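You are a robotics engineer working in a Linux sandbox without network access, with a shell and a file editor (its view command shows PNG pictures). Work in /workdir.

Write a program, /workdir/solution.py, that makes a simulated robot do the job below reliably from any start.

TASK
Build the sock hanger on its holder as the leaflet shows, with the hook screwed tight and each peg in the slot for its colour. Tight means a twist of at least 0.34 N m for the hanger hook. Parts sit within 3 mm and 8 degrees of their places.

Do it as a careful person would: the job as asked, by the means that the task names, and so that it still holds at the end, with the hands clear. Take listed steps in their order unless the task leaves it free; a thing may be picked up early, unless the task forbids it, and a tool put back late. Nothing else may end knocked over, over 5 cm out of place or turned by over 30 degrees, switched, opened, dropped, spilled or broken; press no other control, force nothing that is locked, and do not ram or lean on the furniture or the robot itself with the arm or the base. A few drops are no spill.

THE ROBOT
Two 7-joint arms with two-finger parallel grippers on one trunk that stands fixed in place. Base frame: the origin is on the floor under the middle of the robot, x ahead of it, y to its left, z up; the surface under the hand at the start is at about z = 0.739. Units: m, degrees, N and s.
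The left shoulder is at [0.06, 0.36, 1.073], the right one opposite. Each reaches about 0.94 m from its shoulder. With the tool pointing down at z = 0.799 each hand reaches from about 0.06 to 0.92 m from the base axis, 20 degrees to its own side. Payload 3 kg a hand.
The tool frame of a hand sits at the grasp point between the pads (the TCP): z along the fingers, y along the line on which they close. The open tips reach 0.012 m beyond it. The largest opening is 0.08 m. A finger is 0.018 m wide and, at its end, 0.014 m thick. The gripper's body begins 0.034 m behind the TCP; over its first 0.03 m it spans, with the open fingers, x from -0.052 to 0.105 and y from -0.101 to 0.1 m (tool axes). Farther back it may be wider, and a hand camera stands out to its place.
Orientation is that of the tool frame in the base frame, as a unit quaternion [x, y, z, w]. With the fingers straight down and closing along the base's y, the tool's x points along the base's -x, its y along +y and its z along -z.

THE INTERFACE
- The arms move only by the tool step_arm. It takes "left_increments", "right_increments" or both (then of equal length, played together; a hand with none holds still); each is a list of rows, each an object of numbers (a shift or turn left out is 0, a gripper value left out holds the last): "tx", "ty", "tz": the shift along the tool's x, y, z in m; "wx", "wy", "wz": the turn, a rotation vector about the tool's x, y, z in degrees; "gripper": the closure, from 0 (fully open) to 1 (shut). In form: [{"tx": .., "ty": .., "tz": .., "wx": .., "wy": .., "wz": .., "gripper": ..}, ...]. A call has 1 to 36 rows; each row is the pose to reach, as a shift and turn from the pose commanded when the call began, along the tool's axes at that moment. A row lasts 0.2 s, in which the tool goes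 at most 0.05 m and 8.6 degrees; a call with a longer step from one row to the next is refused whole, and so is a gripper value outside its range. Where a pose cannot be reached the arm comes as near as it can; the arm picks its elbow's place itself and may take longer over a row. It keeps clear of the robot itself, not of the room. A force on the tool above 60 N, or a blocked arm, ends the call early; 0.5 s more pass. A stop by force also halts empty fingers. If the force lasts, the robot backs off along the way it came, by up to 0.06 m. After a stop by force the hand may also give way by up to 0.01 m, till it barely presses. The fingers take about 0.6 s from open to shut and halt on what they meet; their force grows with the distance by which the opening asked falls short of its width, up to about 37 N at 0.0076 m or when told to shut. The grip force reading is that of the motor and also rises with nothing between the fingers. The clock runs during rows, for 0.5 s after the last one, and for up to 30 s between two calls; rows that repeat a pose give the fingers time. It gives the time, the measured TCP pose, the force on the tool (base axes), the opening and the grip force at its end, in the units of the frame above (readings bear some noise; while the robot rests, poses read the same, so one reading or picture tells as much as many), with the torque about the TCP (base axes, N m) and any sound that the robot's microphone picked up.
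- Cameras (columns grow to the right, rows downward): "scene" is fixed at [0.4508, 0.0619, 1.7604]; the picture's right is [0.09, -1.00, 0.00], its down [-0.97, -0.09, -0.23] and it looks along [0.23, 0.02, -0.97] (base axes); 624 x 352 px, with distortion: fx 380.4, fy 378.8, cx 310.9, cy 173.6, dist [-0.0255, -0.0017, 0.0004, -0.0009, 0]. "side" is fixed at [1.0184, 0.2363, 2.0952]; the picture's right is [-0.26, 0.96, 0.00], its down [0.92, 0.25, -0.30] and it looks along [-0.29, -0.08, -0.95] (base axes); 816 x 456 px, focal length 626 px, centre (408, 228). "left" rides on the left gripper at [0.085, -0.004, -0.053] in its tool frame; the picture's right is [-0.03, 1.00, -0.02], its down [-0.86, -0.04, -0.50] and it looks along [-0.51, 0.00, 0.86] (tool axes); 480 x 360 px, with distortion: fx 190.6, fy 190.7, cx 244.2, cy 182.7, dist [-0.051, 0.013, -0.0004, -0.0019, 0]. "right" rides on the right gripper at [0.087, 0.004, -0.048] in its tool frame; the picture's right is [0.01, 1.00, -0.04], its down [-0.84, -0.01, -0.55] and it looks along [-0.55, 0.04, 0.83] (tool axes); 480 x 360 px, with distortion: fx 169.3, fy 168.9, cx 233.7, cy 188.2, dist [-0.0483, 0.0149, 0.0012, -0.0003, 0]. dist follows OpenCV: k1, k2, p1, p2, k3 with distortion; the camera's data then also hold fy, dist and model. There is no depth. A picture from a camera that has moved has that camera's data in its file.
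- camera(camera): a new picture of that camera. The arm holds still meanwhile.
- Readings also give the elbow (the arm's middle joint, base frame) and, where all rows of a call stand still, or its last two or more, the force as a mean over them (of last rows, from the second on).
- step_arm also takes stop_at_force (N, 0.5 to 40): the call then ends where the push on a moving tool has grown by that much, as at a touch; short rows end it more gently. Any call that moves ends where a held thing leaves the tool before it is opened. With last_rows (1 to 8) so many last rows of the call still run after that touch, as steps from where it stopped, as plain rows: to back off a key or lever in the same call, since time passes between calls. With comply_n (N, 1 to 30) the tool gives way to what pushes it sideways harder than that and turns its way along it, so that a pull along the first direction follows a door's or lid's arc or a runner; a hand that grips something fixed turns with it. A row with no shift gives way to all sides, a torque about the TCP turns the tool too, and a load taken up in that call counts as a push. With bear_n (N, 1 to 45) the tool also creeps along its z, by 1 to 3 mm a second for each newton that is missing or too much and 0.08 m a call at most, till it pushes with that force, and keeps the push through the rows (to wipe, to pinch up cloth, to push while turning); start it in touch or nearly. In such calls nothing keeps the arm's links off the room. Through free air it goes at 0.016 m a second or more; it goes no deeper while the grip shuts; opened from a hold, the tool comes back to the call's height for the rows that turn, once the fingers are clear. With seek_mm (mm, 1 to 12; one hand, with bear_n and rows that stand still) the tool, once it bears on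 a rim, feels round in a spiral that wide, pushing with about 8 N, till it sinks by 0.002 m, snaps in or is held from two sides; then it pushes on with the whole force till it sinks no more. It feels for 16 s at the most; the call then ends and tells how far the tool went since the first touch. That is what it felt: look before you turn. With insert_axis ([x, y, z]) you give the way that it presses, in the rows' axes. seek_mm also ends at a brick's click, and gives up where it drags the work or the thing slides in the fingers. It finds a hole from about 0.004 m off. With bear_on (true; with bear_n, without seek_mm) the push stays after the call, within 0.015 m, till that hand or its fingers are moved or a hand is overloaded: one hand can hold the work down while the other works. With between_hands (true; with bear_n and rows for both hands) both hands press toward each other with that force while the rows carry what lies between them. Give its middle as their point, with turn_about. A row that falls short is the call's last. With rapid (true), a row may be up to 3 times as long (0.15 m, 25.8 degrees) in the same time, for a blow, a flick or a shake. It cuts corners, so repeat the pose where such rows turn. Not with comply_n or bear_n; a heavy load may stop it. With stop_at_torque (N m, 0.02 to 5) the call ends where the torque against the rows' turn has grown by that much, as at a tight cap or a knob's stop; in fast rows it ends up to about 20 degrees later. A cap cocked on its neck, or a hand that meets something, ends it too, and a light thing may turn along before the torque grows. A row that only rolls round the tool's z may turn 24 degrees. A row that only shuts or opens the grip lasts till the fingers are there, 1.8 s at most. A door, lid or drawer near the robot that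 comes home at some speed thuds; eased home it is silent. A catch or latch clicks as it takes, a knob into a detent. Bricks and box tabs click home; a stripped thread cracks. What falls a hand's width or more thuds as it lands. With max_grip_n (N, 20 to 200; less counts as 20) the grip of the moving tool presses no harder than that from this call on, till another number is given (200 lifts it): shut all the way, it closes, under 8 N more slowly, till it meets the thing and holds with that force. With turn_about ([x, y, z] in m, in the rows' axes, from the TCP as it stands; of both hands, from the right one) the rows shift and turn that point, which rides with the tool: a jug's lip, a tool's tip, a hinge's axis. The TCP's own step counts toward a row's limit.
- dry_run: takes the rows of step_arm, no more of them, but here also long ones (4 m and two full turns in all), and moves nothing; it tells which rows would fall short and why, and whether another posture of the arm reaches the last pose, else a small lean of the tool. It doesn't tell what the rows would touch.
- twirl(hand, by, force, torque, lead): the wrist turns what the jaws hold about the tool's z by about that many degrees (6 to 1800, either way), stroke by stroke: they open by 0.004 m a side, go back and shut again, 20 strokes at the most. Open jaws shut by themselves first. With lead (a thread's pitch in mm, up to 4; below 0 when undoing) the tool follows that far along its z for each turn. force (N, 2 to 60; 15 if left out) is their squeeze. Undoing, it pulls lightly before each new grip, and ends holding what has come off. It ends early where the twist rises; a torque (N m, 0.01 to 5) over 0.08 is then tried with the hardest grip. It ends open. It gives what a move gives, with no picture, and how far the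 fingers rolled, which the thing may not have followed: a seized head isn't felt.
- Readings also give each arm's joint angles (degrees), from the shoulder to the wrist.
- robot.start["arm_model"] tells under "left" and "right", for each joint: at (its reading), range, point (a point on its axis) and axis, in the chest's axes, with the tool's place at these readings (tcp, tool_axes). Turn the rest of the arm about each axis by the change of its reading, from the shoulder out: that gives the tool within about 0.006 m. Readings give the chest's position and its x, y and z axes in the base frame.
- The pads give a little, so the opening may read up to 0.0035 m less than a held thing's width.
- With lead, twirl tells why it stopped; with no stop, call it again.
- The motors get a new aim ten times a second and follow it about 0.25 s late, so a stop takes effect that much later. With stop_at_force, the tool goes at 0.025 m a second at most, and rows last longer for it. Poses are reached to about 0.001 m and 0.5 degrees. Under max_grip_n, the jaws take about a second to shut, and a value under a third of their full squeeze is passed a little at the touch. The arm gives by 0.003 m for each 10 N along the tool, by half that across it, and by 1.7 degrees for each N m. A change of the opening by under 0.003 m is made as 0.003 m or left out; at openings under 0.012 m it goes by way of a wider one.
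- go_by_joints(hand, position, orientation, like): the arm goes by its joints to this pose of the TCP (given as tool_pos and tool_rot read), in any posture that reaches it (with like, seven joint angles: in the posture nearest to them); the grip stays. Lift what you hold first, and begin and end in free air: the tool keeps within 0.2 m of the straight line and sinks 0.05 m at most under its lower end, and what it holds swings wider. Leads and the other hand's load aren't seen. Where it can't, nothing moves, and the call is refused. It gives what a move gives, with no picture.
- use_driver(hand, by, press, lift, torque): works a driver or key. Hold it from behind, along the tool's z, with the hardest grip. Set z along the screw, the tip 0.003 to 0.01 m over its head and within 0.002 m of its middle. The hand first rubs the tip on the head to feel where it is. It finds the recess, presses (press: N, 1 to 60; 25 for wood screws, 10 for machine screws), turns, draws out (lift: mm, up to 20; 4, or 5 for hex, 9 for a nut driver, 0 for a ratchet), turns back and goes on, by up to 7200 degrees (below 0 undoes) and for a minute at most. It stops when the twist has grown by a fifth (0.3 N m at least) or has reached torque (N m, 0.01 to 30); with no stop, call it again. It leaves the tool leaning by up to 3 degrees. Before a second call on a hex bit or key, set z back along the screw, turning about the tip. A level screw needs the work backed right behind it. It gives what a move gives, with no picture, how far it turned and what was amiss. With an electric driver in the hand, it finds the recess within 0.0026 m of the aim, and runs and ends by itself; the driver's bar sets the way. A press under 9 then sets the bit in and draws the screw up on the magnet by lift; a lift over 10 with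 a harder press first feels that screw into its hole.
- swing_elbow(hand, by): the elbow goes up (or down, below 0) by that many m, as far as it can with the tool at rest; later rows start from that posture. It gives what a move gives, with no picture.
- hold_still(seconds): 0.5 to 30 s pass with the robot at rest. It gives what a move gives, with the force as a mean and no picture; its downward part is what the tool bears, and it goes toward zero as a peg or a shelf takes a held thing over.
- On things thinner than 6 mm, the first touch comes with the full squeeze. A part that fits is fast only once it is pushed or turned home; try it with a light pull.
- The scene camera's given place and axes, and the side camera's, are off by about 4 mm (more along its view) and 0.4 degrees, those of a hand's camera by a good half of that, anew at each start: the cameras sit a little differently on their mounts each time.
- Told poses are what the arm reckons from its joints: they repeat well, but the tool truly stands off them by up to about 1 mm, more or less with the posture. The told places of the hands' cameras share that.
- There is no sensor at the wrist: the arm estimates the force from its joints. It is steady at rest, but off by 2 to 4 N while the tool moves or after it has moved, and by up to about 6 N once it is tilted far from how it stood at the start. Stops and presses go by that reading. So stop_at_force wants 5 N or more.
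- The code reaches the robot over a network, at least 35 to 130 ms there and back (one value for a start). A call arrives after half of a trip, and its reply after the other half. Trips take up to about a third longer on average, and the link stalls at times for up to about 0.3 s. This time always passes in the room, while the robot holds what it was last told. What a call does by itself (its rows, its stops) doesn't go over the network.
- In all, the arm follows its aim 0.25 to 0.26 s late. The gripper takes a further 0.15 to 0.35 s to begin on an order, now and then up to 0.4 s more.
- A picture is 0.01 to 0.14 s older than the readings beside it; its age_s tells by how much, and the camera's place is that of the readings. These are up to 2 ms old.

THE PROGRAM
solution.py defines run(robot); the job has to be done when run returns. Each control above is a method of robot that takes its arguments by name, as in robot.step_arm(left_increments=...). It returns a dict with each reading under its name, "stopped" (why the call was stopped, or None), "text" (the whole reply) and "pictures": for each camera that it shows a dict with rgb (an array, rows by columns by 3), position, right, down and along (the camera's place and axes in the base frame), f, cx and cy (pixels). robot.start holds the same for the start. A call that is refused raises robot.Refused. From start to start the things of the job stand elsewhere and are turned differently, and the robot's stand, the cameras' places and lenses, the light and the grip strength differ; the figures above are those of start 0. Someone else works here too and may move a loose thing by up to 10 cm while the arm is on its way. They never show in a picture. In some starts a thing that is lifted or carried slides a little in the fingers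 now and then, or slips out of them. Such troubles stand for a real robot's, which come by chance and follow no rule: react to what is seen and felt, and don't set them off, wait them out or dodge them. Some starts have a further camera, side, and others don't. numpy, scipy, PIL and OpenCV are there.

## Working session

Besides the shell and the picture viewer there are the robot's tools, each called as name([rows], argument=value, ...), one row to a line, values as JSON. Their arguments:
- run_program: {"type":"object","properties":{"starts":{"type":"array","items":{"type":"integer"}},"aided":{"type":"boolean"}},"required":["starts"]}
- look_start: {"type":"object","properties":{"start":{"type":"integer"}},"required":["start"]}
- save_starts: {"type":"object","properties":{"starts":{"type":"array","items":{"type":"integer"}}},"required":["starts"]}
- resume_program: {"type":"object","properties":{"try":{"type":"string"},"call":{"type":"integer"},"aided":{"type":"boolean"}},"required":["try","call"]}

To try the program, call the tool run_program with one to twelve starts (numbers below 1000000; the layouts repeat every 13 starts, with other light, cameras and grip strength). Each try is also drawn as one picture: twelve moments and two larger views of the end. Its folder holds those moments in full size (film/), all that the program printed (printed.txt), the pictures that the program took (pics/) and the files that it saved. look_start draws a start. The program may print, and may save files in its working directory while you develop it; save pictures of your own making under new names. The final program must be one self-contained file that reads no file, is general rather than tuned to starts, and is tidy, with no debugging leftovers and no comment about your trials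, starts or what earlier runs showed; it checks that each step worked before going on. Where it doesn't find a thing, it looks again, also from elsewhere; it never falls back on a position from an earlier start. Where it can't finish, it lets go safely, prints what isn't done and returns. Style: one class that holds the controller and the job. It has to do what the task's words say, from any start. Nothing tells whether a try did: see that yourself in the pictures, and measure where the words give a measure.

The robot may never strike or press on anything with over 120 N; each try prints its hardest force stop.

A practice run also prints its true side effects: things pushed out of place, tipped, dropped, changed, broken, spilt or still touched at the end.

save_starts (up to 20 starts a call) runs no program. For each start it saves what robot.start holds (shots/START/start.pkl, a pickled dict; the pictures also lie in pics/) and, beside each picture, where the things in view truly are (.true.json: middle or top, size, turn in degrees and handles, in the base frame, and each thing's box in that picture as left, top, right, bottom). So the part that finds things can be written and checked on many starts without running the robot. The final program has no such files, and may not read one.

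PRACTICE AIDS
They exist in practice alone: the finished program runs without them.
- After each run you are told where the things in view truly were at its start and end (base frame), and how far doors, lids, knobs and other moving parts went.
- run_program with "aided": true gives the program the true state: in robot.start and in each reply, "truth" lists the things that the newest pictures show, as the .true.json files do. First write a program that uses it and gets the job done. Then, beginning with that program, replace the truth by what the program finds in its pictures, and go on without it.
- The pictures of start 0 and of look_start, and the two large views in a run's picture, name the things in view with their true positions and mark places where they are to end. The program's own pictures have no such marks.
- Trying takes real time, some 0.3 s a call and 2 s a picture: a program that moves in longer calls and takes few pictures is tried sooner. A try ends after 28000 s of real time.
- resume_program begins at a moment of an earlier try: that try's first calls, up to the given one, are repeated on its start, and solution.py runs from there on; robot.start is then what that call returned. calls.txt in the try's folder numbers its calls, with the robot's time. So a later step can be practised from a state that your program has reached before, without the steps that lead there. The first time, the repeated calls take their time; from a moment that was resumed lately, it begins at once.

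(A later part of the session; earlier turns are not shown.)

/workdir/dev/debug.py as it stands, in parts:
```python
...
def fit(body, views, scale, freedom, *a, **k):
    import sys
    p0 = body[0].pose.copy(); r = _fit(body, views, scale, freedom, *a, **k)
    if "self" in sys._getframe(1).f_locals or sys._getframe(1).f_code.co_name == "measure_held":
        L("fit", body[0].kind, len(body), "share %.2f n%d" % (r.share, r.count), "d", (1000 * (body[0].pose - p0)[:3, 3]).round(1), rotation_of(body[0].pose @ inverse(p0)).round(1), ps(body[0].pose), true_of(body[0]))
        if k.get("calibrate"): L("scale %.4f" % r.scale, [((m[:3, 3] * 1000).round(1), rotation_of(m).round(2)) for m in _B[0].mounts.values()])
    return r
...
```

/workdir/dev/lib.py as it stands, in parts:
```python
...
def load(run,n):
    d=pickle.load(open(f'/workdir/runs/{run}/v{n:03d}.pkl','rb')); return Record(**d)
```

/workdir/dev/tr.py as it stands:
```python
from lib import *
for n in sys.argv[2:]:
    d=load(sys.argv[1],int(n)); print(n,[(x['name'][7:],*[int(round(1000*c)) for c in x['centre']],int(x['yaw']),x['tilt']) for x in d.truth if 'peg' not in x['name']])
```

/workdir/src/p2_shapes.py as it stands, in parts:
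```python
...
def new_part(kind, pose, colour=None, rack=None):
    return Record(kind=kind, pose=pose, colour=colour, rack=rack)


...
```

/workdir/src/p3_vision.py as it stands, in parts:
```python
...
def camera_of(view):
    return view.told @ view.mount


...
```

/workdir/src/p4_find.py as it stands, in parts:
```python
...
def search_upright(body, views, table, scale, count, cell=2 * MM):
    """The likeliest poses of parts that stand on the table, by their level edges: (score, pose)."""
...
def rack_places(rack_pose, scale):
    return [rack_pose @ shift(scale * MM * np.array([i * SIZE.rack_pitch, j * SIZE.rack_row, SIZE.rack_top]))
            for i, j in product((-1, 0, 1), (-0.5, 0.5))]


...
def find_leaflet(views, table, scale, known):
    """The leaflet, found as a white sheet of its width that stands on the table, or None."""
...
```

```bash
cd /workdir && cat dev/debug.py dev/lg dev/lib.py dev/sv.py dev/ed.py dev/t1.py dev/x.py; ls runs | tail -12
```

```text
# ======== DEV ONLY ========
import pickle, time, copy, traceback
np.set_printoptions(precision=4, suppress=True, linewidth=200)
_log = open("log.txt", "w"); _depth = [0]; _B = [None]; _n = [0]
def L(*a):
    print("  " * _depth[0] + " ".join(str(x) for x in a), file=_log, flush=True)
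def ps(p):
    return "(%.1f %.1f %.1f|y%.1f t%.1f)" % (*(p[:3, 3] * 1000), heading(p[:3, 0]), min(angle_between(p[:3, 2], Z), 999))
def brief(x):
    if isinstance(x, np.ndarray): return ps(x) if x.shape == (4, 4) else (str(x) if x.size < 7 else "arr")
    if isinstance(x, Record):
        if hasattr(x, "rgb"): return "view%s" % getattr(x, "n", "")
        if hasattr(x, "name"): return x.name
        if hasattr(x, "depth"): return "station"
        if hasattr(x, "grip"): return "move[%.1f %s %s grip%s end%s final=%s]" % (x.cost, x.hand, brief(x.part), ps(x.grip), ps(x.end), getattr(x.place, "name", "station"))
        if hasattr(x, "kind"): return "%s/%s%s" % (x.kind, getattr(x, "colour", ""), ps(x.pose))
        return str({k: brief(v) for k, v in vars(x).items()})
    if isinstance(x, (list, tuple)): return "[" + ",".join(brief(y) for y in x) + "]" if len(x) < 7 and not (len(x) > 2 and hasattr(x[0], "kind")) else "[%d]" % len(x)
    if isinstance(x, float): return "%.4g" % x
    return str(x)
def wrap(name):
    f = getattr(HangerBuilder, name)
    def g(self, *a, **k):
        L(name, *[brief(x) for x in a], *["%s=%s" % (x, brief(y)) for x, y in k.items()]); _depth[0] += 1; t = time.process_time()
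        try: r = f(self, *a, **k)
        finally: _depth[0] -= 1
        t = time.process_time() - t
        if r is not None or t > 2: L("=" + name, brief(r), "cpu%.1f" % t if t > 2 else "")
        return r
    setattr(HangerBuilder, name, g)
QUIET = set("__init__ tool opening play go rise others surroundings path_to arrived look plan hover with_pegs stations refit park grip holding free_parts built twist".split())
for _name, _f in list(vars(HangerBuilder).items()):
    if callable(_f) and _name not in QUIET: wrap(_name)
_look = HangerBuilder.look
def look(self, hand):
    v = _look(self, hand); v.n = _n[0]; _n[0] += 1
    pickle.dump(dict(view=v, parts=self.parts, scale=self.scale, table=self.table, truth=self.robot.truth, state={k: x for k, x in vars(self).items() if k not in ("robot", "reading")}), open("v%03d.pkl" % v.n, "wb"))
    L("PIC", v.n, hand); return v
HangerBuilder.look = look
_fit = fit
def fit(body, views, scale, freedom, *a, **k):
    import sys
    p0 = body[0].pose.copy(); r = _fit(body, views, scale, freedom, *a, **k)
    if "self" in sys._getframe(1).f_locals or sys._getframe(1).f_code.co_name == "measure_held":
        L("fit", body[0].kind, len(body), "share %.2f n%d" % (r.share, r.count), "d", (1000 * (body[0].pose - p0)[:3, 3]).round(1), rotation_of(body[0].pose @ inverse(p0)).round(1), ps(body[0].pose), true_of(body[0]))
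        if k.get("calibrate"): L("scale %.4f" % r.scale, [((m[:3, 3] * 1000).round(1), rotation_of(m).round(2)) for m in _B[0].mounts.values()])
    return r
def true_of(part):
    T = [x for x in _B[0].robot.truth or [] if part.kind in x["name"]]
    if not T: return ""
    c = _B[0].scale * model(part.kind).corners; c = apply(part.pose, (c.min(0) + c.max(0)) / 2)
    x = min(T, key=lambda x: np.linalg.norm(x["centre"] - c))
    return "TRUE d%s y%s t%s" % ((1000 * (x["centre"] - c)).round(1), x.get("yaw"), x.get("tilt"))
class Proxy:
    def __init__(s, r): s.r = r; s.start = r.start; s.Refused = r.Refused; s.truth = None; s.n = 0
    def __getattr__(s, name):
        def f(**k):
            d = getattr(s.r, name)(**k); s.n += 1
            if name == "camera": s.truth = d.get("truth"); return d
            if name == "dry_run": L("#%d dry" % s.n, d["text"][:150]); return d
            hs = [h for h in HANDS if h + "_increments" in k or k.get("hand") == h]
            for h in hs:
                rows = k.get(h + "_increments", [{}]); o = {a: b for a, b in k.items() if "increments" not in a}
                L("#%d %s %s %dr" % (s.n, name if name != "step_arm" else "", h[0], len(rows)), "g%.0f" % (80 - 80 * rows[-1]["gripper"]) if "gripper" in rows[-1] else "", o or "",
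                  (1000 * np.array(d[h + "_tool_pos"])).round(1), "F", d[h + "_ft_force"], "Tz", d[h + "_wrist_torque"][2], "w%.1f/%.0f" % (1000 * d[h + "_grip_width"], d[h + "_gripper_force"]),
                  "q", np.int32(d[h + "_joint angles"]), "t%.0f" % d["time_s"], ("STOP " + d["stopped"]) if d["stopped"] else "",
                  {a: b for a, b in d.items() if a not in s.start and "mean force" not in a and a != "truth" and "joints allow" not in a} or "")
            return d
        return f
def run(robot):
    b = _B[0] = HangerBuilder(Proxy(robot))
    try: b.build()
    except Exception: L(traceback.format_exc()); print(traceback.format_exc()[-600:])
def restore(self, run, n):
    d = pickle.load(open("/workdir/runs/%s/v%03d.pkl" % (run, n), "rb"))
    if "state" in d:
        self.__dict__.update(d["state"]); return
    v = d["view"]; self.parts, self.scale, self.table = d["parts"], d["scale"], d["table"]
    self.mounts[v.hand][:] = v.mount; self.balances[v.hand][:] = v.balance; self.holder = self.parts[0]
#!/bin/bash
# lg RUN FROM_PATTERN NLINES
sed -n "/$2/,\$p" runs/$1/log.txt | sed 's/{"[a-z]* joints allow[^}]*}//; s/  */ /g; s/stop_at_force/saf/' | grep -v "=travel True\|^ *travel\|=look_at\|^ *plan \|^ *confirm \|=confirm True\|^ *aim \|^ *let_go\|^ *insert " | cut -c1-${4:-170} | head -${3:-60}
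import glob,pickle,sys,os,json,time
sys.path.insert(0,'/workdir/dev')
for _f in sorted(glob.glob('/workdir/src/p*.py')): exec(compile(open(_f).read(),_f,'exec'))
np.set_printoptions(precision=4,suppress=True,linewidth=170)
def lview(f,mounts,opening=0.08):
    d=pickle.load(open(f,'rb')); r=d['r']
    st=pickle.load(open('/workdir/shots/%s/start.pkl'%f.split('_start')[1].split('/')[0],'rb'))
    v=make_view(d)
    for h in HANDS:
        if st['pictures'][h]['f']==d['f']:
            T=shift(st[h+'_tool_pos']); T[:3,:3]=Rotation.from_quat(st[h+'_tool_rot']).as_matrix()
            v=make_view(d,h,v.told@inverse(make_view(st['pictures'][h]).told)@T,opening,mounts.setdefault(h,np.eye(4)))
    v.r=r; v.name=f; return v
def overlay(v,parts,scale,zoom=3,crop=True,others=None,size=None):
    im=cv2.resize(v.rgb,None,fx=zoom,fy=zoom,interpolation=cv2.INTER_CUBIC); allp=[]
    for p in parts:
        P,T,_=outline(p,v,scale,parts if others is None else others)
        if len(P)==0: continue
        o,s,_=find_edges(v,P,T,3); px=(project(v,P)[0]+0.5)*zoom-0.5; allp.append(px)
        for q,a,b in zip(px,o,s): cv2.circle(im,tuple(np.round(q).astype(int)),1,(0,255,0) if abs(a)<0.7 and b>3 else (255,0,0),-1)
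    if crop and allp:
        px=np.vstack(allp); lo=np.maximum(px.min(0)-12*zoom,0).astype(int); hi=(px.max(0)+12*zoom).astype(int)
        im=im[lo[1]:hi[1],lo[0]:hi[0]]
    if size and max(im.shape[:2])>size: k=size/max(im.shape[:2]); im=cv2.resize(im,None,fx=k,fy=k,interpolation=cv2.INTER_AREA)
    return im[::-1,::-1].copy() if v.hand else im
def sheet(ims,f='/workdir/tmp/a.png',width=1600):
    rows=[[]]
    for i in ims:
        if rows[-1] and sum(j.shape[1]+3 for j in rows[-1])+i.shape[1]>width: rows.append([])
        rows[-1].append(i)
    rs=[]
    for r in rows:
        H=max(i.shape[0] for i in r); rs.append(np.hstack([np.pad(i,((0,H-i.shape[0]),(0,3),(0,0))) for i in r]))
    W=max(i.shape[1] for i in rs)
    cv2.imwrite(f,np.vstack([np.pad(i,((0,3),(0,W-i.shape[1]),(0,0))) for i in rs])[...,::-1])
def label(im,t):
    im=np.ascontiguousarray(im); cv2.putText(im,str(t),(3,13),0,0.42,(0,0,0),3); cv2.putText(im,str(t),(3,13),0,0.42,(255,255,0),1); return im
def load(run,n):
    d=pickle.load(open(f'/workdir/runs/{run}/v{n:03d}.pkl','rb')); return Record(**d)
"""sv.py RUN zoom n n n ... : saved views with the believed parts drawn (suffix r: raw)"""
from lib import *
ims=[]
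for a in sys.argv[3:]:
    d=load(sys.argv[1],int(a.rstrip('r')))
    ims.append(label(overlay(d.view,[] if a.endswith('r') else d.parts,d.scale,float(sys.argv[2]),crop=False),a))
sheet(ims)
def sub(f,a,b,n=1):
    f='/workdir/src/'+f if '/' not in f else f
    s=open(f).read(); assert a in s,('missing',a[:60]); assert n==0 or s.count(a)==n,('count',s.count(a),a[:60]); open(f,'w').write(s.replace(a,b))
def between(f,a,b,new):
    f='/workdir/src/'+f if '/' not in f else f
    s=open(f).read(); i=s.index(a); j=s.index(b,i+1); open(f,'w').write(s[:i]+new+s[j:])
G,S,V,F,P,J='p1_geom.py p2_shapes.py p3_vision.py p4_find.py p5_plan.py p6_job.py'.split()
from lib import *
ims=[]
for d in sorted(glob.glob('runs/00[45]_start*'))[int(sys.argv[1])::2]:
    m={}; V=[lview(f,m) for f in sorted(glob.glob(d+'/p0*.pkl')) if 'scene' not in f]
    for h in HANDS:
        g=white_balance([v.rgb for v in V if v.hand==h])
        for v in V:
            if v.hand==h: v.balance=g
    t=time.time(); r=find_holder(V); t1=time.time()
    T={(x['name'],*x['centre']):x for v in V for x in v.r['truth']}.values()
    zt=[x for x in T if 'hub' in x['name']][0]['foot_top_z'][0]; L=[x for x in T if 'arm' in x['name']][0]['size'][0]
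    if r is None: print(d,'NO HOLDER'); continue
    for h in HANDS: m[h][:]=r.mounts[h]
    z=r.holder.pose[2,3]; s=r.scale
    R=find_racks(V,z,s); t2=time.time()
    known=[r.holder]+sum(R,[])
    F=find_loose(['hub','hook'],'teal',V,z,s,known); t3=time.time(); F+=find_loose(['arm']*4,'white',V,z,s,known+F); t4=time.time()
    def err(p):
        c=[x for x in T if p.kind in x['name']]
        if not c: return ''
        x=min(c,key=lambda x:np.linalg.norm(np.array(x['centre'][:2])-p.pose[:2,3]))
        return '%.1fmm %.0fd t%.0f'%(1000*np.linalg.norm(np.array(x['centre'][:2])-p.pose[:2,3]),wrapped(heading(p.pose[:3,0])-x['yaw'],360/SYMMETRY[p.kind]),angle_between(p.pose[:3,2],Z))
    print(d[9:],'holder %.2f'%r.share,r.holder.pose[:2,3],'%.0f dz %.1f ds %.3f'%(heading(r.holder.pose[:3,0]),1000*(z-zt),s-L/0.141),'racks',[('%.2f'%b[0].share,err(b[1])) for b in R],'t',np.diff([t,t1,t2,t3,t4]).round(1))
    print('     ',' | '.join('%s %.2f %.2f %s'%(p.kind,p.share,p.cover,err(p)) for p in F))
    pickle.dump((known,F,s,z,m),open(f'tmp/{d[9:]}.pkl','wb'))
def _build(self):
    restore(self,'009_start0',35); hand='left'
    hook=[p for p in self.parts if p.kind=='hook'][0]
    def see():
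        v=self.look(hand); fit([hook],[v],self.scale,(0.5,0.5,3,1,1,10),(6,4,3,2,2),self.parts)
    see()
    for k in range(14):
        room=ROLL_RANGE-25+SIDES[hand]*posture(hand,self.aims[hand]).roll
        by=min(room,180); n=max(1,int(by/6))
        ok=self.play(hand,[self.aims[hand]@turn(Z,by*(i+1)/n) for i in range(n)][1-n%2::2],bear_n=5,stop_at_torque=0.3)
        L('yaw',heading(self.tool(hand)[:3,0]))
        d=wrapped(heading(self.tool(hand)[:3,0])-heading(hook.pose[:3,0])+by/2,360/2)-by/2 if not ok else -by
        hook.pose=hook.pose@turn(Z,d)
        if not ok: break
        self.grip(hand,0.062)
        target=pointing_down([0.7037,0.100,self.tool(hand)[2,3]],heading(-self.tool(hand)[:3,0])+180)
        self.aims[hand]=self.aims[hand]@shift(0.0025*Z)
        self.play(hand,route(hand,self.aims[hand],target))
        see()
        target[2,3]=hook.pose[2,3]+0.0711
        self.go(hand,target)
        self.grip(hand,0)
    see()
    for k in range(8):
        self.play(hand,[self.aims[hand]@turn(Z,(i+1)) for i in range(2)])
        L('yaw',heading(self.tool(hand)[:3,0]))
    see()
HangerBuilder.build=_build
005_start7
005_start8
005_start9
006_start18
007_start0
008_start0
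009_start0
010_start0
011_start0
011_start1
011_start2
011_start3
```

```bash
cd /workdir && sed -i 's/print(traceback.format_exc()\[-600:\])/print(traceback.format_exc()[-200:])/' dev/debug.py && ls runs/011_start2 | head -50 | tr '\n' ' '; grep -n "travel False" -B6 runs/011_start2/log.txt | cut -c1-200; grep -n "travel False" -B6 runs/011_start3/log.txt | cut -c1-200
cat > dev/t4.py <<'E'
from lib import *
run=sys.argv[1]
N=len(glob.glob(f'runs/{run}/v*.pkl'))
last=load(run,min(N-1,14)); st=last.state
V=[load(run,n).view for n in range(13)]
for v in V: v.mount=st['mounts'][v.hand]; v.balance=st['balances'][v.hand]
z,s=st['table'],st['scale']; print(z,s)
def loaded(pose):
    rack = new_part("rack", pose)
    return [rack] + [new_part("peg", place, rack=rack) for place in rack_places(pose, s)]
for VV in (V[:5],V):
  for sc,pose in search_upright(loaded(np.eye(4)), VV, z, s, 6):
    body=loaded(pose)
    nearest = sorted(VV, key=lambda view: np.linalg.norm(camera_of(view)[:3, 3] - pose[:3, 3]))[:3]
    print('%.2f'%sc,pose[:2,3],fit(body, nearest, s, (5, 5, 0, 0, 0, 4), (6, 4, 3, 2, 2)),[v.n for v in nearest])
  print(find_leaflet(VV,z,s,[st['holder']]))
print(np.array([x['centre'] for x in last.truth if 'peg' in x['name']]))
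E
export OMP_NUM_THREADS=1; cd /workdir; PYTHONPATH=dev python dev/t4.py 011_start2;  PYTHONPATH=dev python dev/t4.py 011_start3
```

```text
calls.txt film film.png log.txt pics printed.txt solution.py v000.pkl v001.pkl v002.pkl v003.pkl v004.pkl v005.pkl v006.pkl v007.pkl v008.pkl v009.pkl v010.pkl v011.pkl v012.pkl v013.pkl v014.pkl v015.pkl v016.pkl v017.pkl v018.pkl v019.pkl v020.pkl v021.pkl v022.pkl 119-      travel left (720.0 154.6 1050.0|y180.0 t170.0) 0.08
120-        #50  l 6r g80  [ 719.7  154.4 1050.1] F [-1.0, 0.6, 0.9] Tz 0.01 w79.9/0 q [ 5 35 15 70 -5 84 20] t99  
121-      =travel True 
122-      PIC 21 left
123-      travel left (700.0 -45.4 1050.0|y180.0 t170.0) 0.08
124-        #52  l 6r g80  [ 701.4  -27.  1050.3] F [-0.3, 1.1, 1.1] Tz -0.07 w79.9/0 q [ 25  60  15  25  -7 102  32] t101  {'left hand out of reach, approached as far as the arm can': 'row 6 (row 6: 
125:      =travel False 
118-      travel left (720.0 154.6 1050.0|y180.0 t170.0) 0.08
119-        #49  l 6r g80  [ 720.4  154.6 1049.7] F [0.0, 0.5, -0.3] Tz -0.12 w80.1/0 q [ 6 35 15 70 -5 85 20] t94  
120-      =travel True 
121-      PIC 21 left
122-      travel left (700.0 -45.4 1050.0|y180.0 t170.0) 0.08
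123-        #51  l 6r g80  [ 701.1  -28.5 1049.8] F [-2.0, -0.7, 0.0] Tz 0.03 w80.1/0 q [ 25  60  14  26  -7 102  32] t96  {'left hand out of reach, approached as far as the arm can': 'row 6 (row 6: t
124:      =travel False Traceback (most recent call last):
  File "/workdir/dev/t4.py", line 1, in <module>
    from lib import *
  File "/workdir/dev/lib.py", line 3, in <module>
    for _f in sorted(glob.glob('/workdir/src/p*.py')): exec(compile(open(_f).read(),_f,'exec'))
                                                       ~~~~^^^^^^^^^^^^^^^^^^^^^^^^^^^^^^^^^^^^
  File "/workdir/src/p1_geom.py", line 11, in <module>
    import cv2
ModuleNotFoundError: No module named 'cv2'
Traceback (most recent call last):
  File "/workdir/dev/t4.py", line 1, in <module>
    from lib import *
  File "/workdir/dev/lib.py", line 3, in <module>
    for _f in sorted(glob.glob('/workdir/src/p*.py')): exec(compile(open(_f).read(),_f,'exec'))
                                                       ~~~~^^^^^^^^^^^^^^^^^^^^^^^^^^^^^^^^^^^^
  File "/workdir/src/p1_geom.py", line 11, in <module>
    import cv2
ModuleNotFoundError: No module named 'cv2'
```

```bash
cd /workdir; export OMP_NUM_THREADS=1; python dev/t4.py 011_start2;  python dev/t4.py 011_start3
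```

```text
0.738679410782208 0.9896782915914002
0.54 [ 0.616 -0.136] namespace(share=np.float64(0.827930174563591), count=np.int64(664), scale=np.float64(0.9896782915914002)) [0, 1, 4]
0.49 [ 0.768 -0.112] namespace(share=np.float64(0.928927680798005), count=np.int64(745), scale=np.float64(0.9896782915914002)) [0, 1, 4]
0.31 [ 0.612 -0.094] namespace(share=np.float64(0.4981132075471698), count=np.int64(396), scale=np.float64(0.9896782915914002)) [1, 4, 0]
0.31 [ 0.746 -0.15 ] namespace(share=np.float64(0.5952095808383233), count=np.int64(497), scale=np.float64(0.9896782915914002)) [0, 1, 4]
0.29 [ 0.792 -0.076] namespace(share=np.float64(0.6925207756232687), count=np.int64(500), scale=np.float64(0.9896782915914002)) [1, 4, 0]
0.29 [ 0.62 -0.18] namespace(share=np.float64(0.5698795180722892), count=np.int64(473), scale=np.float64(0.9896782915914002)) [0, 1, 4]
namespace(kind='leaflet', pose=array([[ 0.8607, -0.1107,  0.4969,  0.8728],
       [ 0.0959,  0.9939,  0.0554,  0.2155],
       [-0.5   ,  0.    ,  0.866 ,  0.7387],
       [ 0.    ,  0.    ,  0.    ,  1.    ]]), colour=None, rack=None)
0.54 [ 0.616 -0.136] namespace(share=0.0, count=0, scale=np.float64(0.9896782915914002)) [12, 11, 5]
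0.49 [ 0.768 -0.112] namespace(share=0.0, count=0, scale=np.float64(0.9896782915914002)) [12, 11, 5]
0.31 [ 0.612 -0.094] namespace(share=0.0, count=0, scale=np.float64(0.9896782915914002)) [12, 11, 5]
0.31 [ 0.746 -0.15 ] namespace(share=0.0, count=0, scale=np.float64(0.9896782915914002)) [12, 11, 5]
0.29 [ 0.792 -0.076] namespace(share=np.float64(0.21153846153846154), count=np.int64(11), scale=np.float64(0.9896782915914002)) [12, 11, 5]
0.29 [ 0.62 -0.18] namespace(share=0.0, count=0, scale=np.float64(0.9896782915914002)) [12, 11, 5]
namespace(kind='leaflet', pose=array([[ 0.8609, -0.1088,  0.497 ,  0.8729],
       [ 0.0942,  0.9941,  0.0544,  0.2155],
       [-0.5   , -0.    ,  0.866 ,  0.7387],
       [ 0.    ,  0.    ,  0.    ,  1.    ]]), colour=None, rack=None)
[[ 0.588 -0.095  0.784]
 [ 0.637 -0.135  0.784]
 [ 0.751 -0.102  0.784]
 [ 0.634 -0.091  0.784]
 [ 0.813 -0.09   0.784]
 [ 0.592 -0.138  0.784]
 [ 0.789 -0.126  0.784]
 [ 0.765 -0.163  0.784]
 [ 0.641 -0.178  0.784]
 [ 0.727 -0.138  0.784]
 [ 0.596 -0.182  0.784]]
0.7315608059244332 1.0289948548843575
0.56 [ 0.614 -0.214] namespace(share=np.float64(0.8693115519253208), count=np.int64(745), scale=np.float64(1.0289948548843575)) [0, 4, 1]
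0.35 [ 0.824 -0.204] namespace(share=np.float64(0.9606003752345216), count=np.int64(512), scale=np.float64(1.0289948548843575)) [0, 4, 1]
0.30 [ 0.602 -0.258] namespace(share=np.float64(0.5667447306791569), count=np.int64(484), scale=np.float64(1.0289948548843575)) [0, 4, 1]
0.30 [ 0.626 -0.172] namespace(share=np.float64(0.6378896882494005), count=np.int64(532), scale=np.float64(1.0289948548843575)) [0, 4, 1]
0.27 [ 0.568 -0.202] namespace(share=np.float64(0.5533642691415314), count=np.int64(477), scale=np.float64(1.0289948548843575)) [0, 4, 1]
0.23 [ 0.628 -0.244] namespace(share=np.float64(0.45039908779931587), count=np.int64(395), scale=np.float64(1.0289948548843575)) [0, 4, 1]
namespace(kind='leaflet', pose=array([[ 0.864 ,  0.0678,  0.4988,  0.9976],
       [-0.0587,  0.9977, -0.0339,  0.1701],
       [-0.5   ,  0.    ,  0.866 ,  0.7316],
       [ 0.    ,  0.    ,  0.    ,  1.    ]]), colour=None, rack=None)
0.56 [ 0.614 -0.214] namespace(share=0.0, count=0, scale=np.float64(1.0289948548843575)) [11, 12, 5]
0.35 [ 0.824 -0.204] namespace(share=0.0, count=0, scale=np.float64(1.0289948548843575)) [12, 11, 5]
0.30 [ 0.602 -0.258] namespace(share=0.0, count=0, scale=np.float64(1.0289948548843575)) [11, 12, 5]
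0.30 [ 0.626 -0.172] namespace(share=np.float64(0.47368421052631576), count=np.int64(9), scale=np.float64(1.0289948548843575)) [11, 12, 5]
0.27 [ 0.568 -0.202] namespace(share=0.0, count=0, scale=np.float64(1.0289948548843575)) [11, 12, 5]
0.23 [ 0.628 -0.244] namespace(share=0.0, count=0, scale=np.float64(1.0289948548843575)) [12, 11, 5]
namespace(kind='leaflet', pose=array([[ 0.8639,  0.0693,  0.4988,  0.997 ],
       [-0.06  ,  0.9976, -0.0347,  0.1702],
       [-0.5   , -0.    ,  0.866 ,  0.7316],
       [ 0.    ,  0.    ,  0.    ,  1.    ]]), colour=None, rack=None)
[[ 0.603 -0.166  0.78 ]
 [ 0.624 -0.265  0.78 ]
 [ 0.804 -0.192  0.78 ]
 [ 0.636 -0.222  0.78 ]
 [ 0.781 -0.23   0.78 ]
 [ 0.591 -0.209  0.78 ]
 [ 0.828 -0.153  0.78 ]
 [ 0.821 -0.255  0.78 ]
 [ 0.648 -0.178  0.78 ]
 [ 0.868 -0.178  0.78 ]
 [ 0.578 -0.252  0.78 ]]
```

```bash
cd /workdir; dev/lg 011_start0 "do_step" 125 190
```

```text
 do_step [hub]
 next_move [hub]
 =next_move move[2.7 left hub/teal(748.4 233.6 738.4|y134.9 t0.0) grip(0.0 0.0 27.0|y-0.0 t165.0) end(703.4 100.2 788.6|y139.9 t0.0) final=hub] 
 carry_out move[2.7 left hub/teal(748.4 233.6 738.4|y134.9 t0.0) grip(0.0 0.0 27.0|y-0.0 t165.0) end(703.4 100.2 788.6|y139.9 t0.0) final=hub]
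 pick move[2.7 left hub/teal(748.4 233.6 738.4|y134.9 t0.0) grip(0.0 0.0 27.0|y-0.0 t165.0) end(703.4 100.2 788.6|y139.9 t0.0) final=hub]
 #34 l 7r g80 [748.5 233.6 824.9] F [0.9, -1.1, 0.7] Tz -0.01 w79.9/0 q [-12 43 23 100 -13 26 -31] t85 
 PIC 14 left
 fit hub 1 share 0.98 n158 d [-0.6 -0.3 -0. ] [0. 0. 0.1] (747.8 233.3 738.4|y135.0 t0.0) TRUE d[1.2 0.7 0.5] y-135.0 t0
 shows_colour hub/teal(747.8 233.3 738.4|y135.0 t0.0) [view14]
 =shows_colour True 
 reach_for left (747.8 233.3 765.4|y135.0 t165.0) 0.068
 #36 l 1r g68 [748.6 233.6 824.9] F [1.1, -1.2, 0.8] Tz -0.01 w67.9/0 q [-12 43 23 100 -13 26 -31] t86 
 #37 l 1r [747.9 233.1 805.3] F [1.9, -1.0, 0.3] Tz 0.09 w67.9/0 q [-11 45 22 100 -13 24 -30] t87 
 #38 l 8r {'saf': 9} [747.9 233.3 764.8] F [1.2, -1.0, 0.6] Tz -0.01 w67.9/0 q [ -9 50 20 98 -14 22 -30] t89 
 =reach_for True 
 #39 l 1r g0 [747.8 233.3 764.9] F [1.4, -1.2, 0.4] Tz 0.0 w49.9/37 q [ -9 50 20 98 -14 21 -30] t91 
 #40 l 3r [747.8 233.1 790.3] F [1.5, -0.6, 0.8] Tz 0.06 w49.9/37 q [-10 47 21 99 -13 23 -30] t92 
 =pick True 
 #41 l 9r [703. 100.2 835.2] F [1.7, -0.7, 1.4] Tz 0.15 w49.9/37 q [ 2 40 19 104 -15 23 -10] t94 
 PIC 15 left
 fit hub 1 share 0.80 n124 d [ 0.2 -0.2 0.2] [0.2 0.2 0. ] (703.1 99.9 808.4|y139.6 t0.3) TRUE d[0.7 0.1 0.5] y-131.0 t0
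 fit holder 1 share 0.92 n235 d [ 0.1 -0.2 -0. ] [-0. 0. -0.] (703.5 99.9 738.4|y49.9 t0.0) 
 #43 l 2r [703. 100.2 835. ] F [1.6, -0.8, 1.4] Tz 0.15 w49.9/37 q [ 2 40 19 104 -15 24 -10] t95 
 =aim (703.2 100.2 815.4|y139.9 t164.7) 
 press left (703.2 100.2 815.4|y139.9 t164.7) 7
 #44 l 4r {'saf': 7} [703.5 100. 819. ] F [0.8, -0.2, 0.8] Tz -0.06 w49.9/37 q [ 3 42 18 104 -16 21 -9] t97 
 #45 l 5r {'saf': 7} [703.7 100.1 815.9] F [0.2, -0.4, 1.1] Tz 0.05 w49.9/37 q [ 3 42 18 103 -16 21 -9] t98 STOP stopped in row 5 (left hand): the force on the tool changed by as much as was
 =press 0.0005317 
 #46 l 1r [703.4 100.3 815.9] F [0.3, -0.9, 1.1] Tz 0.33 w49.9/37 q [ 2 42 19 103 -16 22 -11] t99 
 =insert True 
 #47 l 1r g68 [703.4 100.3 815.9] F [1.5, -0.4, 0.9] Tz 0.02 w67.9/0 q [ 2 42 19 103 -17 22 -12] t100 
 #48 l 4r [703.6 100.4 860.5] F [1.7, -0.8, 0.4] Tz -0.05 w67.9/0 q [ 0 37 21 104 -15 26 -13] t102 
 PIC 16 left
 sits hub/teal(703.7 100.1 789.1|y138.0 t0.1) hub [view16]
 fit hub 1 share 0.98 n157 d [ 0.1 -0.3 0.4] [-0.2 -0.1 -1.9] (703.5 99.9 789.0|y48.0 t0.2) TRUE d[ 0.6 0. -0.1] y-132.0 t0
 shows_colour hub/teal(703.5 99.9 789.0|y48.0 t0.2) [view16]
 =shows_colour True 
 =sits True 
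 do_step [4]
 next_move [4]
 =next_move move[4.7 left arm/white(624.4 177.3 738.4|y76.3 t0.0) grip(54.1 0.0 21.2|y180.0 t180.0) end(757.3 159.9 804.4|y47.9 t0.0) final=arm 1] cpu3.0
 carry_out move[4.7 left arm/white(624.4 177.3 738.4|y76.3 t0.0) grip(54.1 0.0 21.2|y180.0 t180.0) end(757.3 159.9 804.4|y47.9 t0.0) final=arm 1]
 pick move[4.7 left arm/white(624.4 177.3 738.4|y76.3 t0.0) grip(54.1 0.0 21.2|y180.0 t180.0) end(757.3 159.9 804.4|y47.9 t0.0) final=arm 1]
 #50 l 20r g80 [638. 230.2 819.4] F [1.2, -0.3, 0.3] Tz 0.15 w79.9/0 q [ 17 29 -4 117 4 32 85] t109 
 PIC 17 left
 fit arm 1 share 0.93 n153 d [ 0.4 0.1 -0. ] [-0. 0. -0.] (624.9 177.4 738.4|y76.2 t0.0) TRUE d[0.1 0.6 0.5] y76.0 t0
 shows_colour arm/white(624.9 177.4 738.4|y76.2 t0.0) [view17]
 =shows_colour True 
 reach_for left (637.8 230.0 759.6|y-103.8 t180.0) 0.036
 #52 l 1r g36 [638.1 230.5 819.4] F [1.3, -0.4, 0.4] Tz 0.16 w35.8/0 q [ 17 29 -4 117 4 32 85] t111 
 #53 l 1r [637.8 230.2 799.8] F [1.7, -1.1, 0.5] Tz 0.15 w35.8/0 q [ 17 32 -4 117 4 30 85] t112 
 #54 l 9r {'saf': 9} [637.7 229.5 759.5] F [0.7, -0.6, 0.6] Tz 0.22 w35.8/0 q [ 16 37 -3 115 5 26 85] t114 
 =reach_for True 
 #55 l 1r g0 [637.8 229.5 759.6] F [0.8, -0.7, 0.7] Tz 0.2 w20.4/37 q [ 16 37 -3 115 5 26 85] t115 
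 #56 l 3r [637.4 230.2 783.8] F [0.8, -0.5, 0.5] Tz 0.07 w20.4/38 q [ 17 34 -4 116 5 29 85] t116 
 =pick True 
 #57 l 10r [794.2 199.7 848.2] F [0.4, -1.7, 0.5] Tz 0.03 w20.4/37 q [12 51 0 72 0 55 60] t119 
 PIC 18 left
 fit arm 1 share 0.89 n144 d [ 0.2 0.2 -1.1] [ 0.2 -0.2 -0.1] (758.3 159.8 825.6|y48.0 t0.6) TRUE d[-0.3 0.3 1.3] y48.0 t0
 fit hub 1 share 0.00 n0 d [0. 0. 0.] [0. 0. 0.] (703.5 99.9 788.6|y48.0 t0.0) TRUE d[0.5 0.1 0.3] y-132.0 t0
 #59 l 2r [793.2 199.7 846.7] F [1.2, -1.1, 0.0] Tz 0.18 w20.4/37 q [12 51 0 72 0 55 59] t120 
 =aim (793.5 199.7 826.4|y-132.0 t179.7) 
 press left (793.5 199.7 826.4|y-132.0 t179.7) 7
 #60 l 4r {'saf': 7} [793.4 199.8 829.8] F [2.3, -1.5, 1.1] Tz 0.12 w20.4/38 q [12 53 0 72 0 54 59] t122 
 #61 l 5r {'saf': 7} [794.1 199.4 826. ] F [2.2, -0.9, 2.2] Tz 0.02 w20.4/37 q [12 54 0 71 0 54 59] t123 STOP stopped in row 5 (left hand): the force on the tool changed by as much as was as
 =press -0.0004343 
 =insert True 
 #62 l 1r g36 [794. 199.4 825.9] F [1.9, -1.0, 1.6] Tz 0.04 w36.2/0 q [12 54 0 71 0 54 59] t124 
 #63 l 4r [793.1 199.2 871.2] F [1.4, -1.7, 0.6] Tz 0.01 w36.2/0 q [12 50 0 72 0 58 59] t125 
 PIC 19 left
 sits arm/white(757.8 159.5 804.2|y47.7 t0.3) arm 1 [view19]
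 fit arm 1 share 0.84 n135 d [ 0.1 -0.4 0.1] [ 0.1 -0.1 -0.4] (757.4 159.3 804.5|y47.6 t0.2) TRUE d[0.6 0.7 1.4] y48.0 t0
 shows_colour arm/white(757.4 159.3 804.5|y47.6 t0.2) [view19]
 =shows_colour True 
 =sits True 
 next_move [3]
 =next_move move[1.0 left arm/white(811.0 421.4 738.4|y-55.8 t0.0) grip(-19.7 0.0 26.1|y180.0 t180.0) end(763.1 46.2 804.4|y-42.1 t0.0) final=arm 4] 
 carry_out move[1.0 left arm/white(811.0 421.4 738.4|y-55.8 t0.0) grip(-19.7 0.0 26.1|y180.0 t180.0) end(763.1 46.2 804.4|y-42.1 t0.0) final=arm 4]
 pick move[1.0 left arm/white(811.0 421.4 738.4|y-55.8 t0.0) grip(-19.7 0.0 26.1|y180.0 t180.0) end(763.1 46.2 804.4|y-42.1 t0.0) final=arm 4]
 #65 l 15r g80 [799.7 437.4 825.8] F [1.3, -1.3, 0.7] Tz 0.03 w79.9/0 q [-16 53 14 74 -14 53 -54] t131 
 PIC 20 left
 fit arm 1 share 0.97 n182 d [-0.9 -0.2 -0. ] [ 0. 0. -0.3] (810.1 421.2 738.4|y-56.1 t0.0) TRUE d[0.9 0.8 0.5] y-56.0 t0
 shows_colour arm/white(810.1 421.2 738.4|y-56.1 t0.0) [view20]
 =shows_colour True 
 reach_for left (799.1 437.6 764.6|y123.9 t180.0) 0.036
 #67 l 1r g36 [798.7 437.7 824.7] F [1.3, -1.4, -0.1] Tz -0.01 w36.2/0 q [-16 53 14 75 -14 53 -54] t132 
 #68 l 2r [798.7 438.1 804.7] F [1.6, -0.7, 1.3] Tz 0.09 w36.2/0 q [-15 55 13 74 -14 51 -54] t133 
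 #69 l 9r {'saf': 9} [798.4 437.8 765. ] F [1.8, -1.0, 0.9] Tz 0.05 w36.2/0 q [-15 59 13 72 -15 49 -55] t135 
 =reach_for True 
 #70 l 1r g0 [798.4 437.8 765. ] F [1.7, -1.0, 1.3] Tz 0.05 w19.9/37 q [-15 59 13 72 -15 49 -55] t136 
 #71 l 3r [799.5 438. 789.1] F [1.5, -0.4, -0.1] Tz 0.09 w19.9/37 q [-15 57 13 73 -14 50 -55] t138 
 =pick True 
 #72 l 16r [749.4 59.1 851.9] F [1.1, 0.0, -0.2] Tz 0.15 w19.9/36 q [ 12 52 16 72 -15 57 -11] t142 
 PIC 21 left
 fit arm 1 share 0.94 n124 d [ 0.1 -0.6 -1.1] [0. 0.1 0.2] (764.1 45.2 824.8|y-41.8 t0.1) TRUE d[0.9 0.7 1.2] y-42.0 t0
 fit hub 1 share 0.71 n75 d [ 0.1 -0.5 0. ] [-0. -0. 1.7] (703.6 99.4 788.6|y49.7 t0.0) TRUE d[0.4 0.6 0.3] y-130.0 t0
 #74 l 2r [749.1 59.1 852.9] F [1.0, -0.1, 0.2] Tz 0.05 w19.9/37 q [ 12 52 16 72 -15 57 -11] t143 
 =aim (749.0 59.7 831.6|y137.7 t179.9) 
 press left (749.0 59.7 831.6|y137.7 t179.9) 7
 #75 l 4r {'saf': 7} [748.9 59.5 835.5] F [0.5, 0.3, 0.9] Tz 0.01 w19.9/38 q [ 12 54 15 71 -15 55 -11] t144 
 #76 l 5r {'saf': 7} [749.3 59.6 831.6] F [0.7, -0.9, 1.1] Tz 0.13 w19.9/37 q [ 12 54 15 71 -15 55 -11] t146 STOP stopped in row 5 (left hand): the force on the tool changed by as much as wa
 =press 3.087e-05 
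 =insert True 
 #77 l 1r g36 [749.3 59.6 831.6] F [0.6, -0.9, 1.1] Tz 0.11 w36.0/0 q [ 12 54 15 71 -15 55 -11] t147 
 #78 l 4r [749.1 59.7 876.5] F [0.6, -0.4, -0.1] Tz 0.01 w36.0/0 q [ 12 50 16 72 -14 59 -11] t148 
 PIC 22 left
 sits arm/white(764.0 45.7 804.5|y-41.8 t0.1) arm 4 [view22]
 fit arm 1 share 0.96 n159 d [ 1. -0.2 0.5] [-0. 0. 0.2] (764.3 45.8 804.9|y-41.7 t0.0) TRUE d[0.7 0.2 1.1] y-42.0 t0
 shows_colour arm/white(764.3 45.8 804.9|y-41.7 t0.0) [view22]
 =shows_colour True 
 =sits True 
 next_move [arm 2,arm 3]
 =next_move move[0.9 left arm/white(686.0 349.9 738.4|y-71.1 t0.0) grip(-19.7 0.0 21.2|y-0.0 t180.0) end(643.6 154.1 804.4|y137.9 t0.0) final=arm 2] 
 carry_out move[0.9 left arm/white(686.0 349.9 738.4|y-71.1 t0.0) grip(-19.7 0.0 21.2|y-0.0 t180.0) end(643.6 154.1 804.4|y137.9 t0.0) final=arm 2]
 pick move[0.9 left arm/white(686.0 349.9 738.4|y-71.1 t0.0) grip(-19.7 0.0 21.2|y-0.0 t180.0) end(643.6 154.1 804.4|y137.9 t0.0) final=arm 2]
 #80 l 20r g80 [681.4 369.1 852.6] F [1.5, -2.3, 0.2] Tz 0.1 w79.9/0 q [ 13 30 -14 111 11 39 100] t154 
 #81 l 1r g80 [681.1 369.1 820.2] F [1.1, 0.2, 1.5] Tz 0.1 w79.9/0 q [ 12 34 -13 110 12 36 99] t155 
 PIC 23 left
 fit arm 1 share 0.91 n152 d [-0.2 1. -0. ] [-0. 0. 0.1] (685.8 350.9 738.4|y-71.0 t0.0) TRUE d[1.2 0.1 0.5] y-71.0 t0
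 shows_colour arm/white(685.8 350.9 738.4|y-71.0 t0.0) [view23]
 =shows_colour True 
 reach_for left (679.4 369.5 759.6|y-71.0 t180.0) 0.036
 #83 l 1r g36 [680.7 368.9 820.3] F [1.4, -0.6, 0.6] Tz 0.12 w35.8/0 q [ 12 34 -13 110 13 36 99] t157 
 #84 l 2r [679.6 369.7 800.5] F [1.1, -0.9, 0.9] Tz 0.12 w35.8/0 q [ 12 36 -13 110 13 34 98] t158 
 #85 l 9r {'saf': 9} [680.1 369.9 759.6] F [1.3, -0.7, 1.6] Tz 0.14 w35.8/0 q [ 11 41 -11 108 15 31 98] t160 
```

```bash
cd /workdir; dev/lg 011_start0 "^ *screw" 200 150 | grep -v "g60\|g0 " | cut -c1-150 | awk 'NR<8 || NR>38' | head -70; python dev/tr.py 011_start0 28 32 33 34 35 36 37 38 39 2>&1 | cut -c1-250
```

```text
 screw move[0.2 left hook/teal(704.7 99.2 838.6|y-160.2 t0.3) grip(0.0 0.0 71.1|y-0.0 t180.0) end(703.4 100.2 826.6|y-160.1 t0.0) final=hook]
 #146 l 20r {'stop_at_torque': 0.3} [703.3 96.8 908.1] F [0.0, -0.4, 4.2] Tz 0.05 w6.7/37 q [ -7 42 37 89 -28 57 -89] t259 
 #147 l 5r {'stop_at_torque': 0.3} [701.4 97.5 907.9] F [-1.5, 1.0, 7.3] Tz 0.11 w6.7/37 q [ -11 44 43 90 -34 58 -125] t261 
 #149 l 20r [704.6 99.2 906.9] F [1.6, -1.1, 0.6] Tz 0.08 w60.5/0 q [ 9 36 14 91 -10 52 17] t267 
 #150 l 3r [705.3 99. 907.2] F [0.7, 0.0, 0.1] Tz 0.02 w60.5/0 q [11 36 12 91 -8 52 40] t268 
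 #152 l 20r {'stop_at_torque': 0.3} [704.2 99. 906.5] F [-0.9, -0.6, -0.1] Tz -0.02 w6.7/37 q [ -7 42 36 90 -28 57 -97] t274 
 #153 l 4r {'stop_at_torque': 0.3} [704.3 99.1 906.4] F [-2.3, -0.3, 1.8] Tz 0.04 w6.7/37 q [ -11 45 42 89 -33 59 -126] t276 
 #196 l 3r [704.7 99.3 900.8] F [0.7, -0.1, 0.7] Tz -0.06 w60.0/0 q [16 36 7 91 -5 52 37] t378 
 PIC 36 left
 fit hook 1 share 0.74 n140 d [-1.1 0.8 0. ] [ 0. -0. 0.4] (703.6 99.9 830.7|y-167.0 t0.0) 
 #198 l 1r [704.9 99.6 901.1] F [1.0, -0.3, 0.9] Tz -0.06 w60.0/0 q [16 36 7 91 -5 52 37] t379 
 #200 l 20r {'stop_at_torque': 0.3} [704.3 98.6 900.6] F [-2.1, -1.2, 2.5] Tz 0.01 w6.7/37 q [ -5 41 33 90 -26 55 -98] t384 
 #201 l 4r {'stop_at_torque': 0.3} [704.1 99.1 900.4] F [-2.6, 0.6, 2.9] Tz 0.01 w6.7/37 q [ -8 43 38 90 -30 57 -128] t386 
 #203 l 20r [705.3 99.3 900.7] F [3.2, -0.6, 1.0] Tz 0.1 w60.0/0 q [13 36 10 91 -8 52 16] t392 
 #204 l 3r [705.1 99.4 900.8] F [0.2, -0.9, 0.5] Tz -0.16 w60.0/0 q [16 36 6 91 -4 51 38] t393 
 #206 l 20r {'stop_at_torque': 0.3} [704.3 99. 900. ] F [-1.8, -0.3, 4.7] Tz 0.01 w6.7/37 q [ -4 41 33 90 -25 55 -99] t399 
 #207 l 4r {'stop_at_torque': 0.3} [703.7 99. 899.9] F [-2.5, -1.3, 5.4] Tz 0.03 w6.7/37 q [ -8 43 38 90 -30 57 -128] t401 
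 #209 l 20r [705.5 99.6 899.1] F [0.8, -1.5, -0.4] Tz 0.14 w60.0/0 q [13 37 9 91 -7 52 16] t407 
 #210 l 3r [705.7 98.8 899.4] F [0.6, -1.1, 0.4] Tz -0.03 w60.0/0 q [17 36 5 91 -4 52 37] t408 
 #212 l 20r {'stop_at_torque': 0.3} [704.5 98.8 898.6] F [-1.7, -2.3, 1.6] Tz 0.07 w6.7/37 q [ -4 41 32 90 -25 55 -99] t414 
 #213 l 4r {'stop_at_torque': 0.3} [704.2 99. 898.5] F [-2.1, -0.8, 1.3] Tz 0.04 w6.7/37 q [ -8 43 37 90 -30 57 -128] t416 
 #215 l 20r [705.1 99.3 899.6] F [1.5, -2.2, 1.2] Tz -0.05 w60.0/0 q [14 36 9 91 -7 51 16] t422 
 #216 l 3r [704.8 99.1 899.1] F [1.2, -1.3, -0.8] Tz -0.05 w60.0/0 q [17 36 5 91 -4 51 37] t423 
 PIC 37 left
 fit hook 1 share 0.75 n151 d [-0.7 0.9 0.3] [0. 0. 1.2] (704.0 100.0 828.5|y14.1 t0.0) 
 #218 l 1r [704.9 99.1 899.2] F [1.2, -1.6, -0.7] Tz -0.08 w60.0/0 q [17 36 5 91 -4 51 37] t424 
 #220 l 20r {'stop_at_torque': 0.3} [703.9 100. 898.6] F [-3.5, 2.1, 4.1] Tz 0.48 w6.7/37 q [ -4 41 32 90 -25 55 -99] t430 
 #221 l 4r {'stop_at_torque': 0.3} [703.5 100.2 898.3] F [-0.9, 0.1, 1.8] Tz 0.29 w6.7/37 q [ -5 42 33 90 -26 56 -108] t431 STOP stopped in row 3 (lef
 tighten left 0.025
 #222 l 1r [703.5 100.2 898.3] F [0.3, -0.7, 1.0] Tz 0.49 w6.7/37 q [ -5 42 33 90 -26 56 -108] t431 
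 #223 l 1r [703.5 100.2 898.3] F [0.1, -1.0, 1.0] Tz 0.44 w6.7/37 q [ -5 42 33 90 -26 56 -108] t432 
 #224 l 1r [703.5 100.2 898.3] F [0.4, -0.9, 0.9] Tz 0.46 w6.7/37 q [ -5 42 33 90 -26 56 -108] t433 
 #225 l 1r [703.5 100.2 898.3] F [0.2, -1.0, 1.1] Tz 0.69 w6.7/38 q [ -5 42 33 90 -26 56 -109] t434 
 #226 l 1r [703.5 100.2 898.3] F [0.3, -1.1, 1.1] Tz 0.67 w6.7/37 q [ -5 42 33 90 -26 56 -109] t434 
 #227 l 1r [703.5 100.2 898.3] F [0.3, -1.0, 1.1] Tz 0.61 w6.7/37 q [ -5 42 33 90 -26 56 -109] t435 
 =tighten True 
 =screw True 
 #228 l 1r g26 [703.5 100.3 898.4] F [0.3, -1.1, 1.5] Tz 0.08 w25.9/0 q [ -5 42 34 90 -27 56 -110] t436 
 #229 l 4r [703.5 99.5 943.5] F [0.0, -1.1, 0.1] Tz -0.08 w25.9/0 q [ -6 38 35 89 -24 60 -111] t438 
 PIC 38 left
 sits hook/teal(703.1 100.5 827.2|y-146.4 t0.4) hook [view38]
 fit hook 1 share 0.77 n166 d [0.8 0.9 2.9] [-0.1 0.1 2.7] (704.2 100.8 829.5|y-143.7 t0.1) 
 shows_colour hook/teal(704.2 100.8 829.5|y-143.7 t0.1) [view38]
 =shows_colour True 
 =sits False 
 search hook/teal(704.2 100.8 829.5|y-143.7 t0.1)
 look_at [0.7042 0.1008 0.7384] 0.3 -50
 #231 l 13r g80 [663.7 151.2 948.1] F [1.8, -1.0, 0.9] Tz 0.05 w79.9/0 q [ 0 24 20 105 -10 51 -24] t441 
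 PIC 39 left
 look_at [0.7042 0.1008 0.7384] 0.3 50
 #233 l 14r [ 553.2 660.6 1060.5] F [1.8, -0.3, -0.1] Tz -0.07 w79.9/0 q [-27 5 -3 112 0 61 -32] t444 
 #234 r 19r g80 [661.5 50.7 945.9] F [-0.3, -2.3, 0.7] Tz 0.1 w79.9/0 q [ 19 41 20 79 -15 62 -7] t449 
 PIC 40 right
 next_move [hook]
Traceback (most recent call last):
 File "solution.py", line 1709, in run
 try: b.build()
 ~~~~~~~^^
 File "solution.py", line 1662, in g
 try: r = f(self, *a, **k)
 ~^^^^^^^^^^^^^^^
 File "solution.py", line 1627, in build
 self.do_step(seats)
 ~~~~~~~~~~~~^^^^^^^
 File "solution.py", line 1662, in g
 try: r = f(self, *a, **k)
 ~^^^^^^^^^^^^^^^
 File "solution.py", line 1620, in do_step
 raise RuntimeError(f"no {seats[0].colour} {seats[0].kind} could be brought to its seat")
RuntimeError: no teal hook could be brought to its seat
28 [('hub', 704, 100, 815, -130, 0), ('arm', 650, 40, 817, -132, 0), ('arm', 643, 153, 817, 139, 0), ('arm', 766, 49, 817, -40, 0), ('arm', 755, 162, 817, 50, 0)]
32 [('hub', 704, 100, 815, -130, 0), ('arm', 650, 40, 817, -132, 0), ('arm', 643, 153, 817, 139, 0), ('arm', 766, 49, 817, -40, 0), ('arm', 755, 162, 817, 50, 0)]
33 [('hub', 704, 100, 815, -130, 0), ('arm', 650, 40, 817, -132, 0), ('arm', 643, 153, 817, 139, 0), ('arm', 766, 49, 817, -40, 0), ('arm', 755, 162, 817, 50, 0)]
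34 [('hub', 705, 101, 815, -130, 0), ('arm', 651, 40, 817, -132, 0), ('arm', 644, 153, 817, 139, 0), ('arm', 766, 48, 817, -40, 0), ('arm', 756, 163, 817, 51, 0)]
35 [('hub', 704, 100, 815, -132, 0), ('arm', 650, 41, 817, -133, 0), ('arm', 644, 153, 817, 139, 0), ('arm', 766, 49, 817, -39, 0), ('arm', 755, 163, 817, 52, 0)]
36 [('hub', 704, 100, 815, -131, 0), ('arm', 649, 42, 817, -134, 0), ('arm', 644, 153, 817, 139, 0), ('arm', 767, 49, 817, -39, 0), ('arm', 755, 163, 817, 52, 0)]
37 [('hub', 705, 101, 815, -130, 0), ('arm', 649, 42, 817, -134, 0), ('arm', 644, 154, 817, 138, 0), ('arm', 768, 50, 817, -38, 0), ('arm', 755, 163, 817, 52, 0)]
38 [('hub', 704, 100, 815, -132, 0), ('arm', 648, 42, 817, -134, 0), ('arm', 644, 154, 817, 138, 0), ('arm', 767, 49, 817, -38, 0), ('arm', 756, 162, 817, 51, 0)]
39 [('hub', 704, 100, 815, -132, 0), ('arm', 648, 42, 817, -134, 0), ('arm', 644, 154, 817, 138, 0), ('arm', 767, 49, 817, -38, 0), ('arm', 756, 162, 817, 51, 0)]
```

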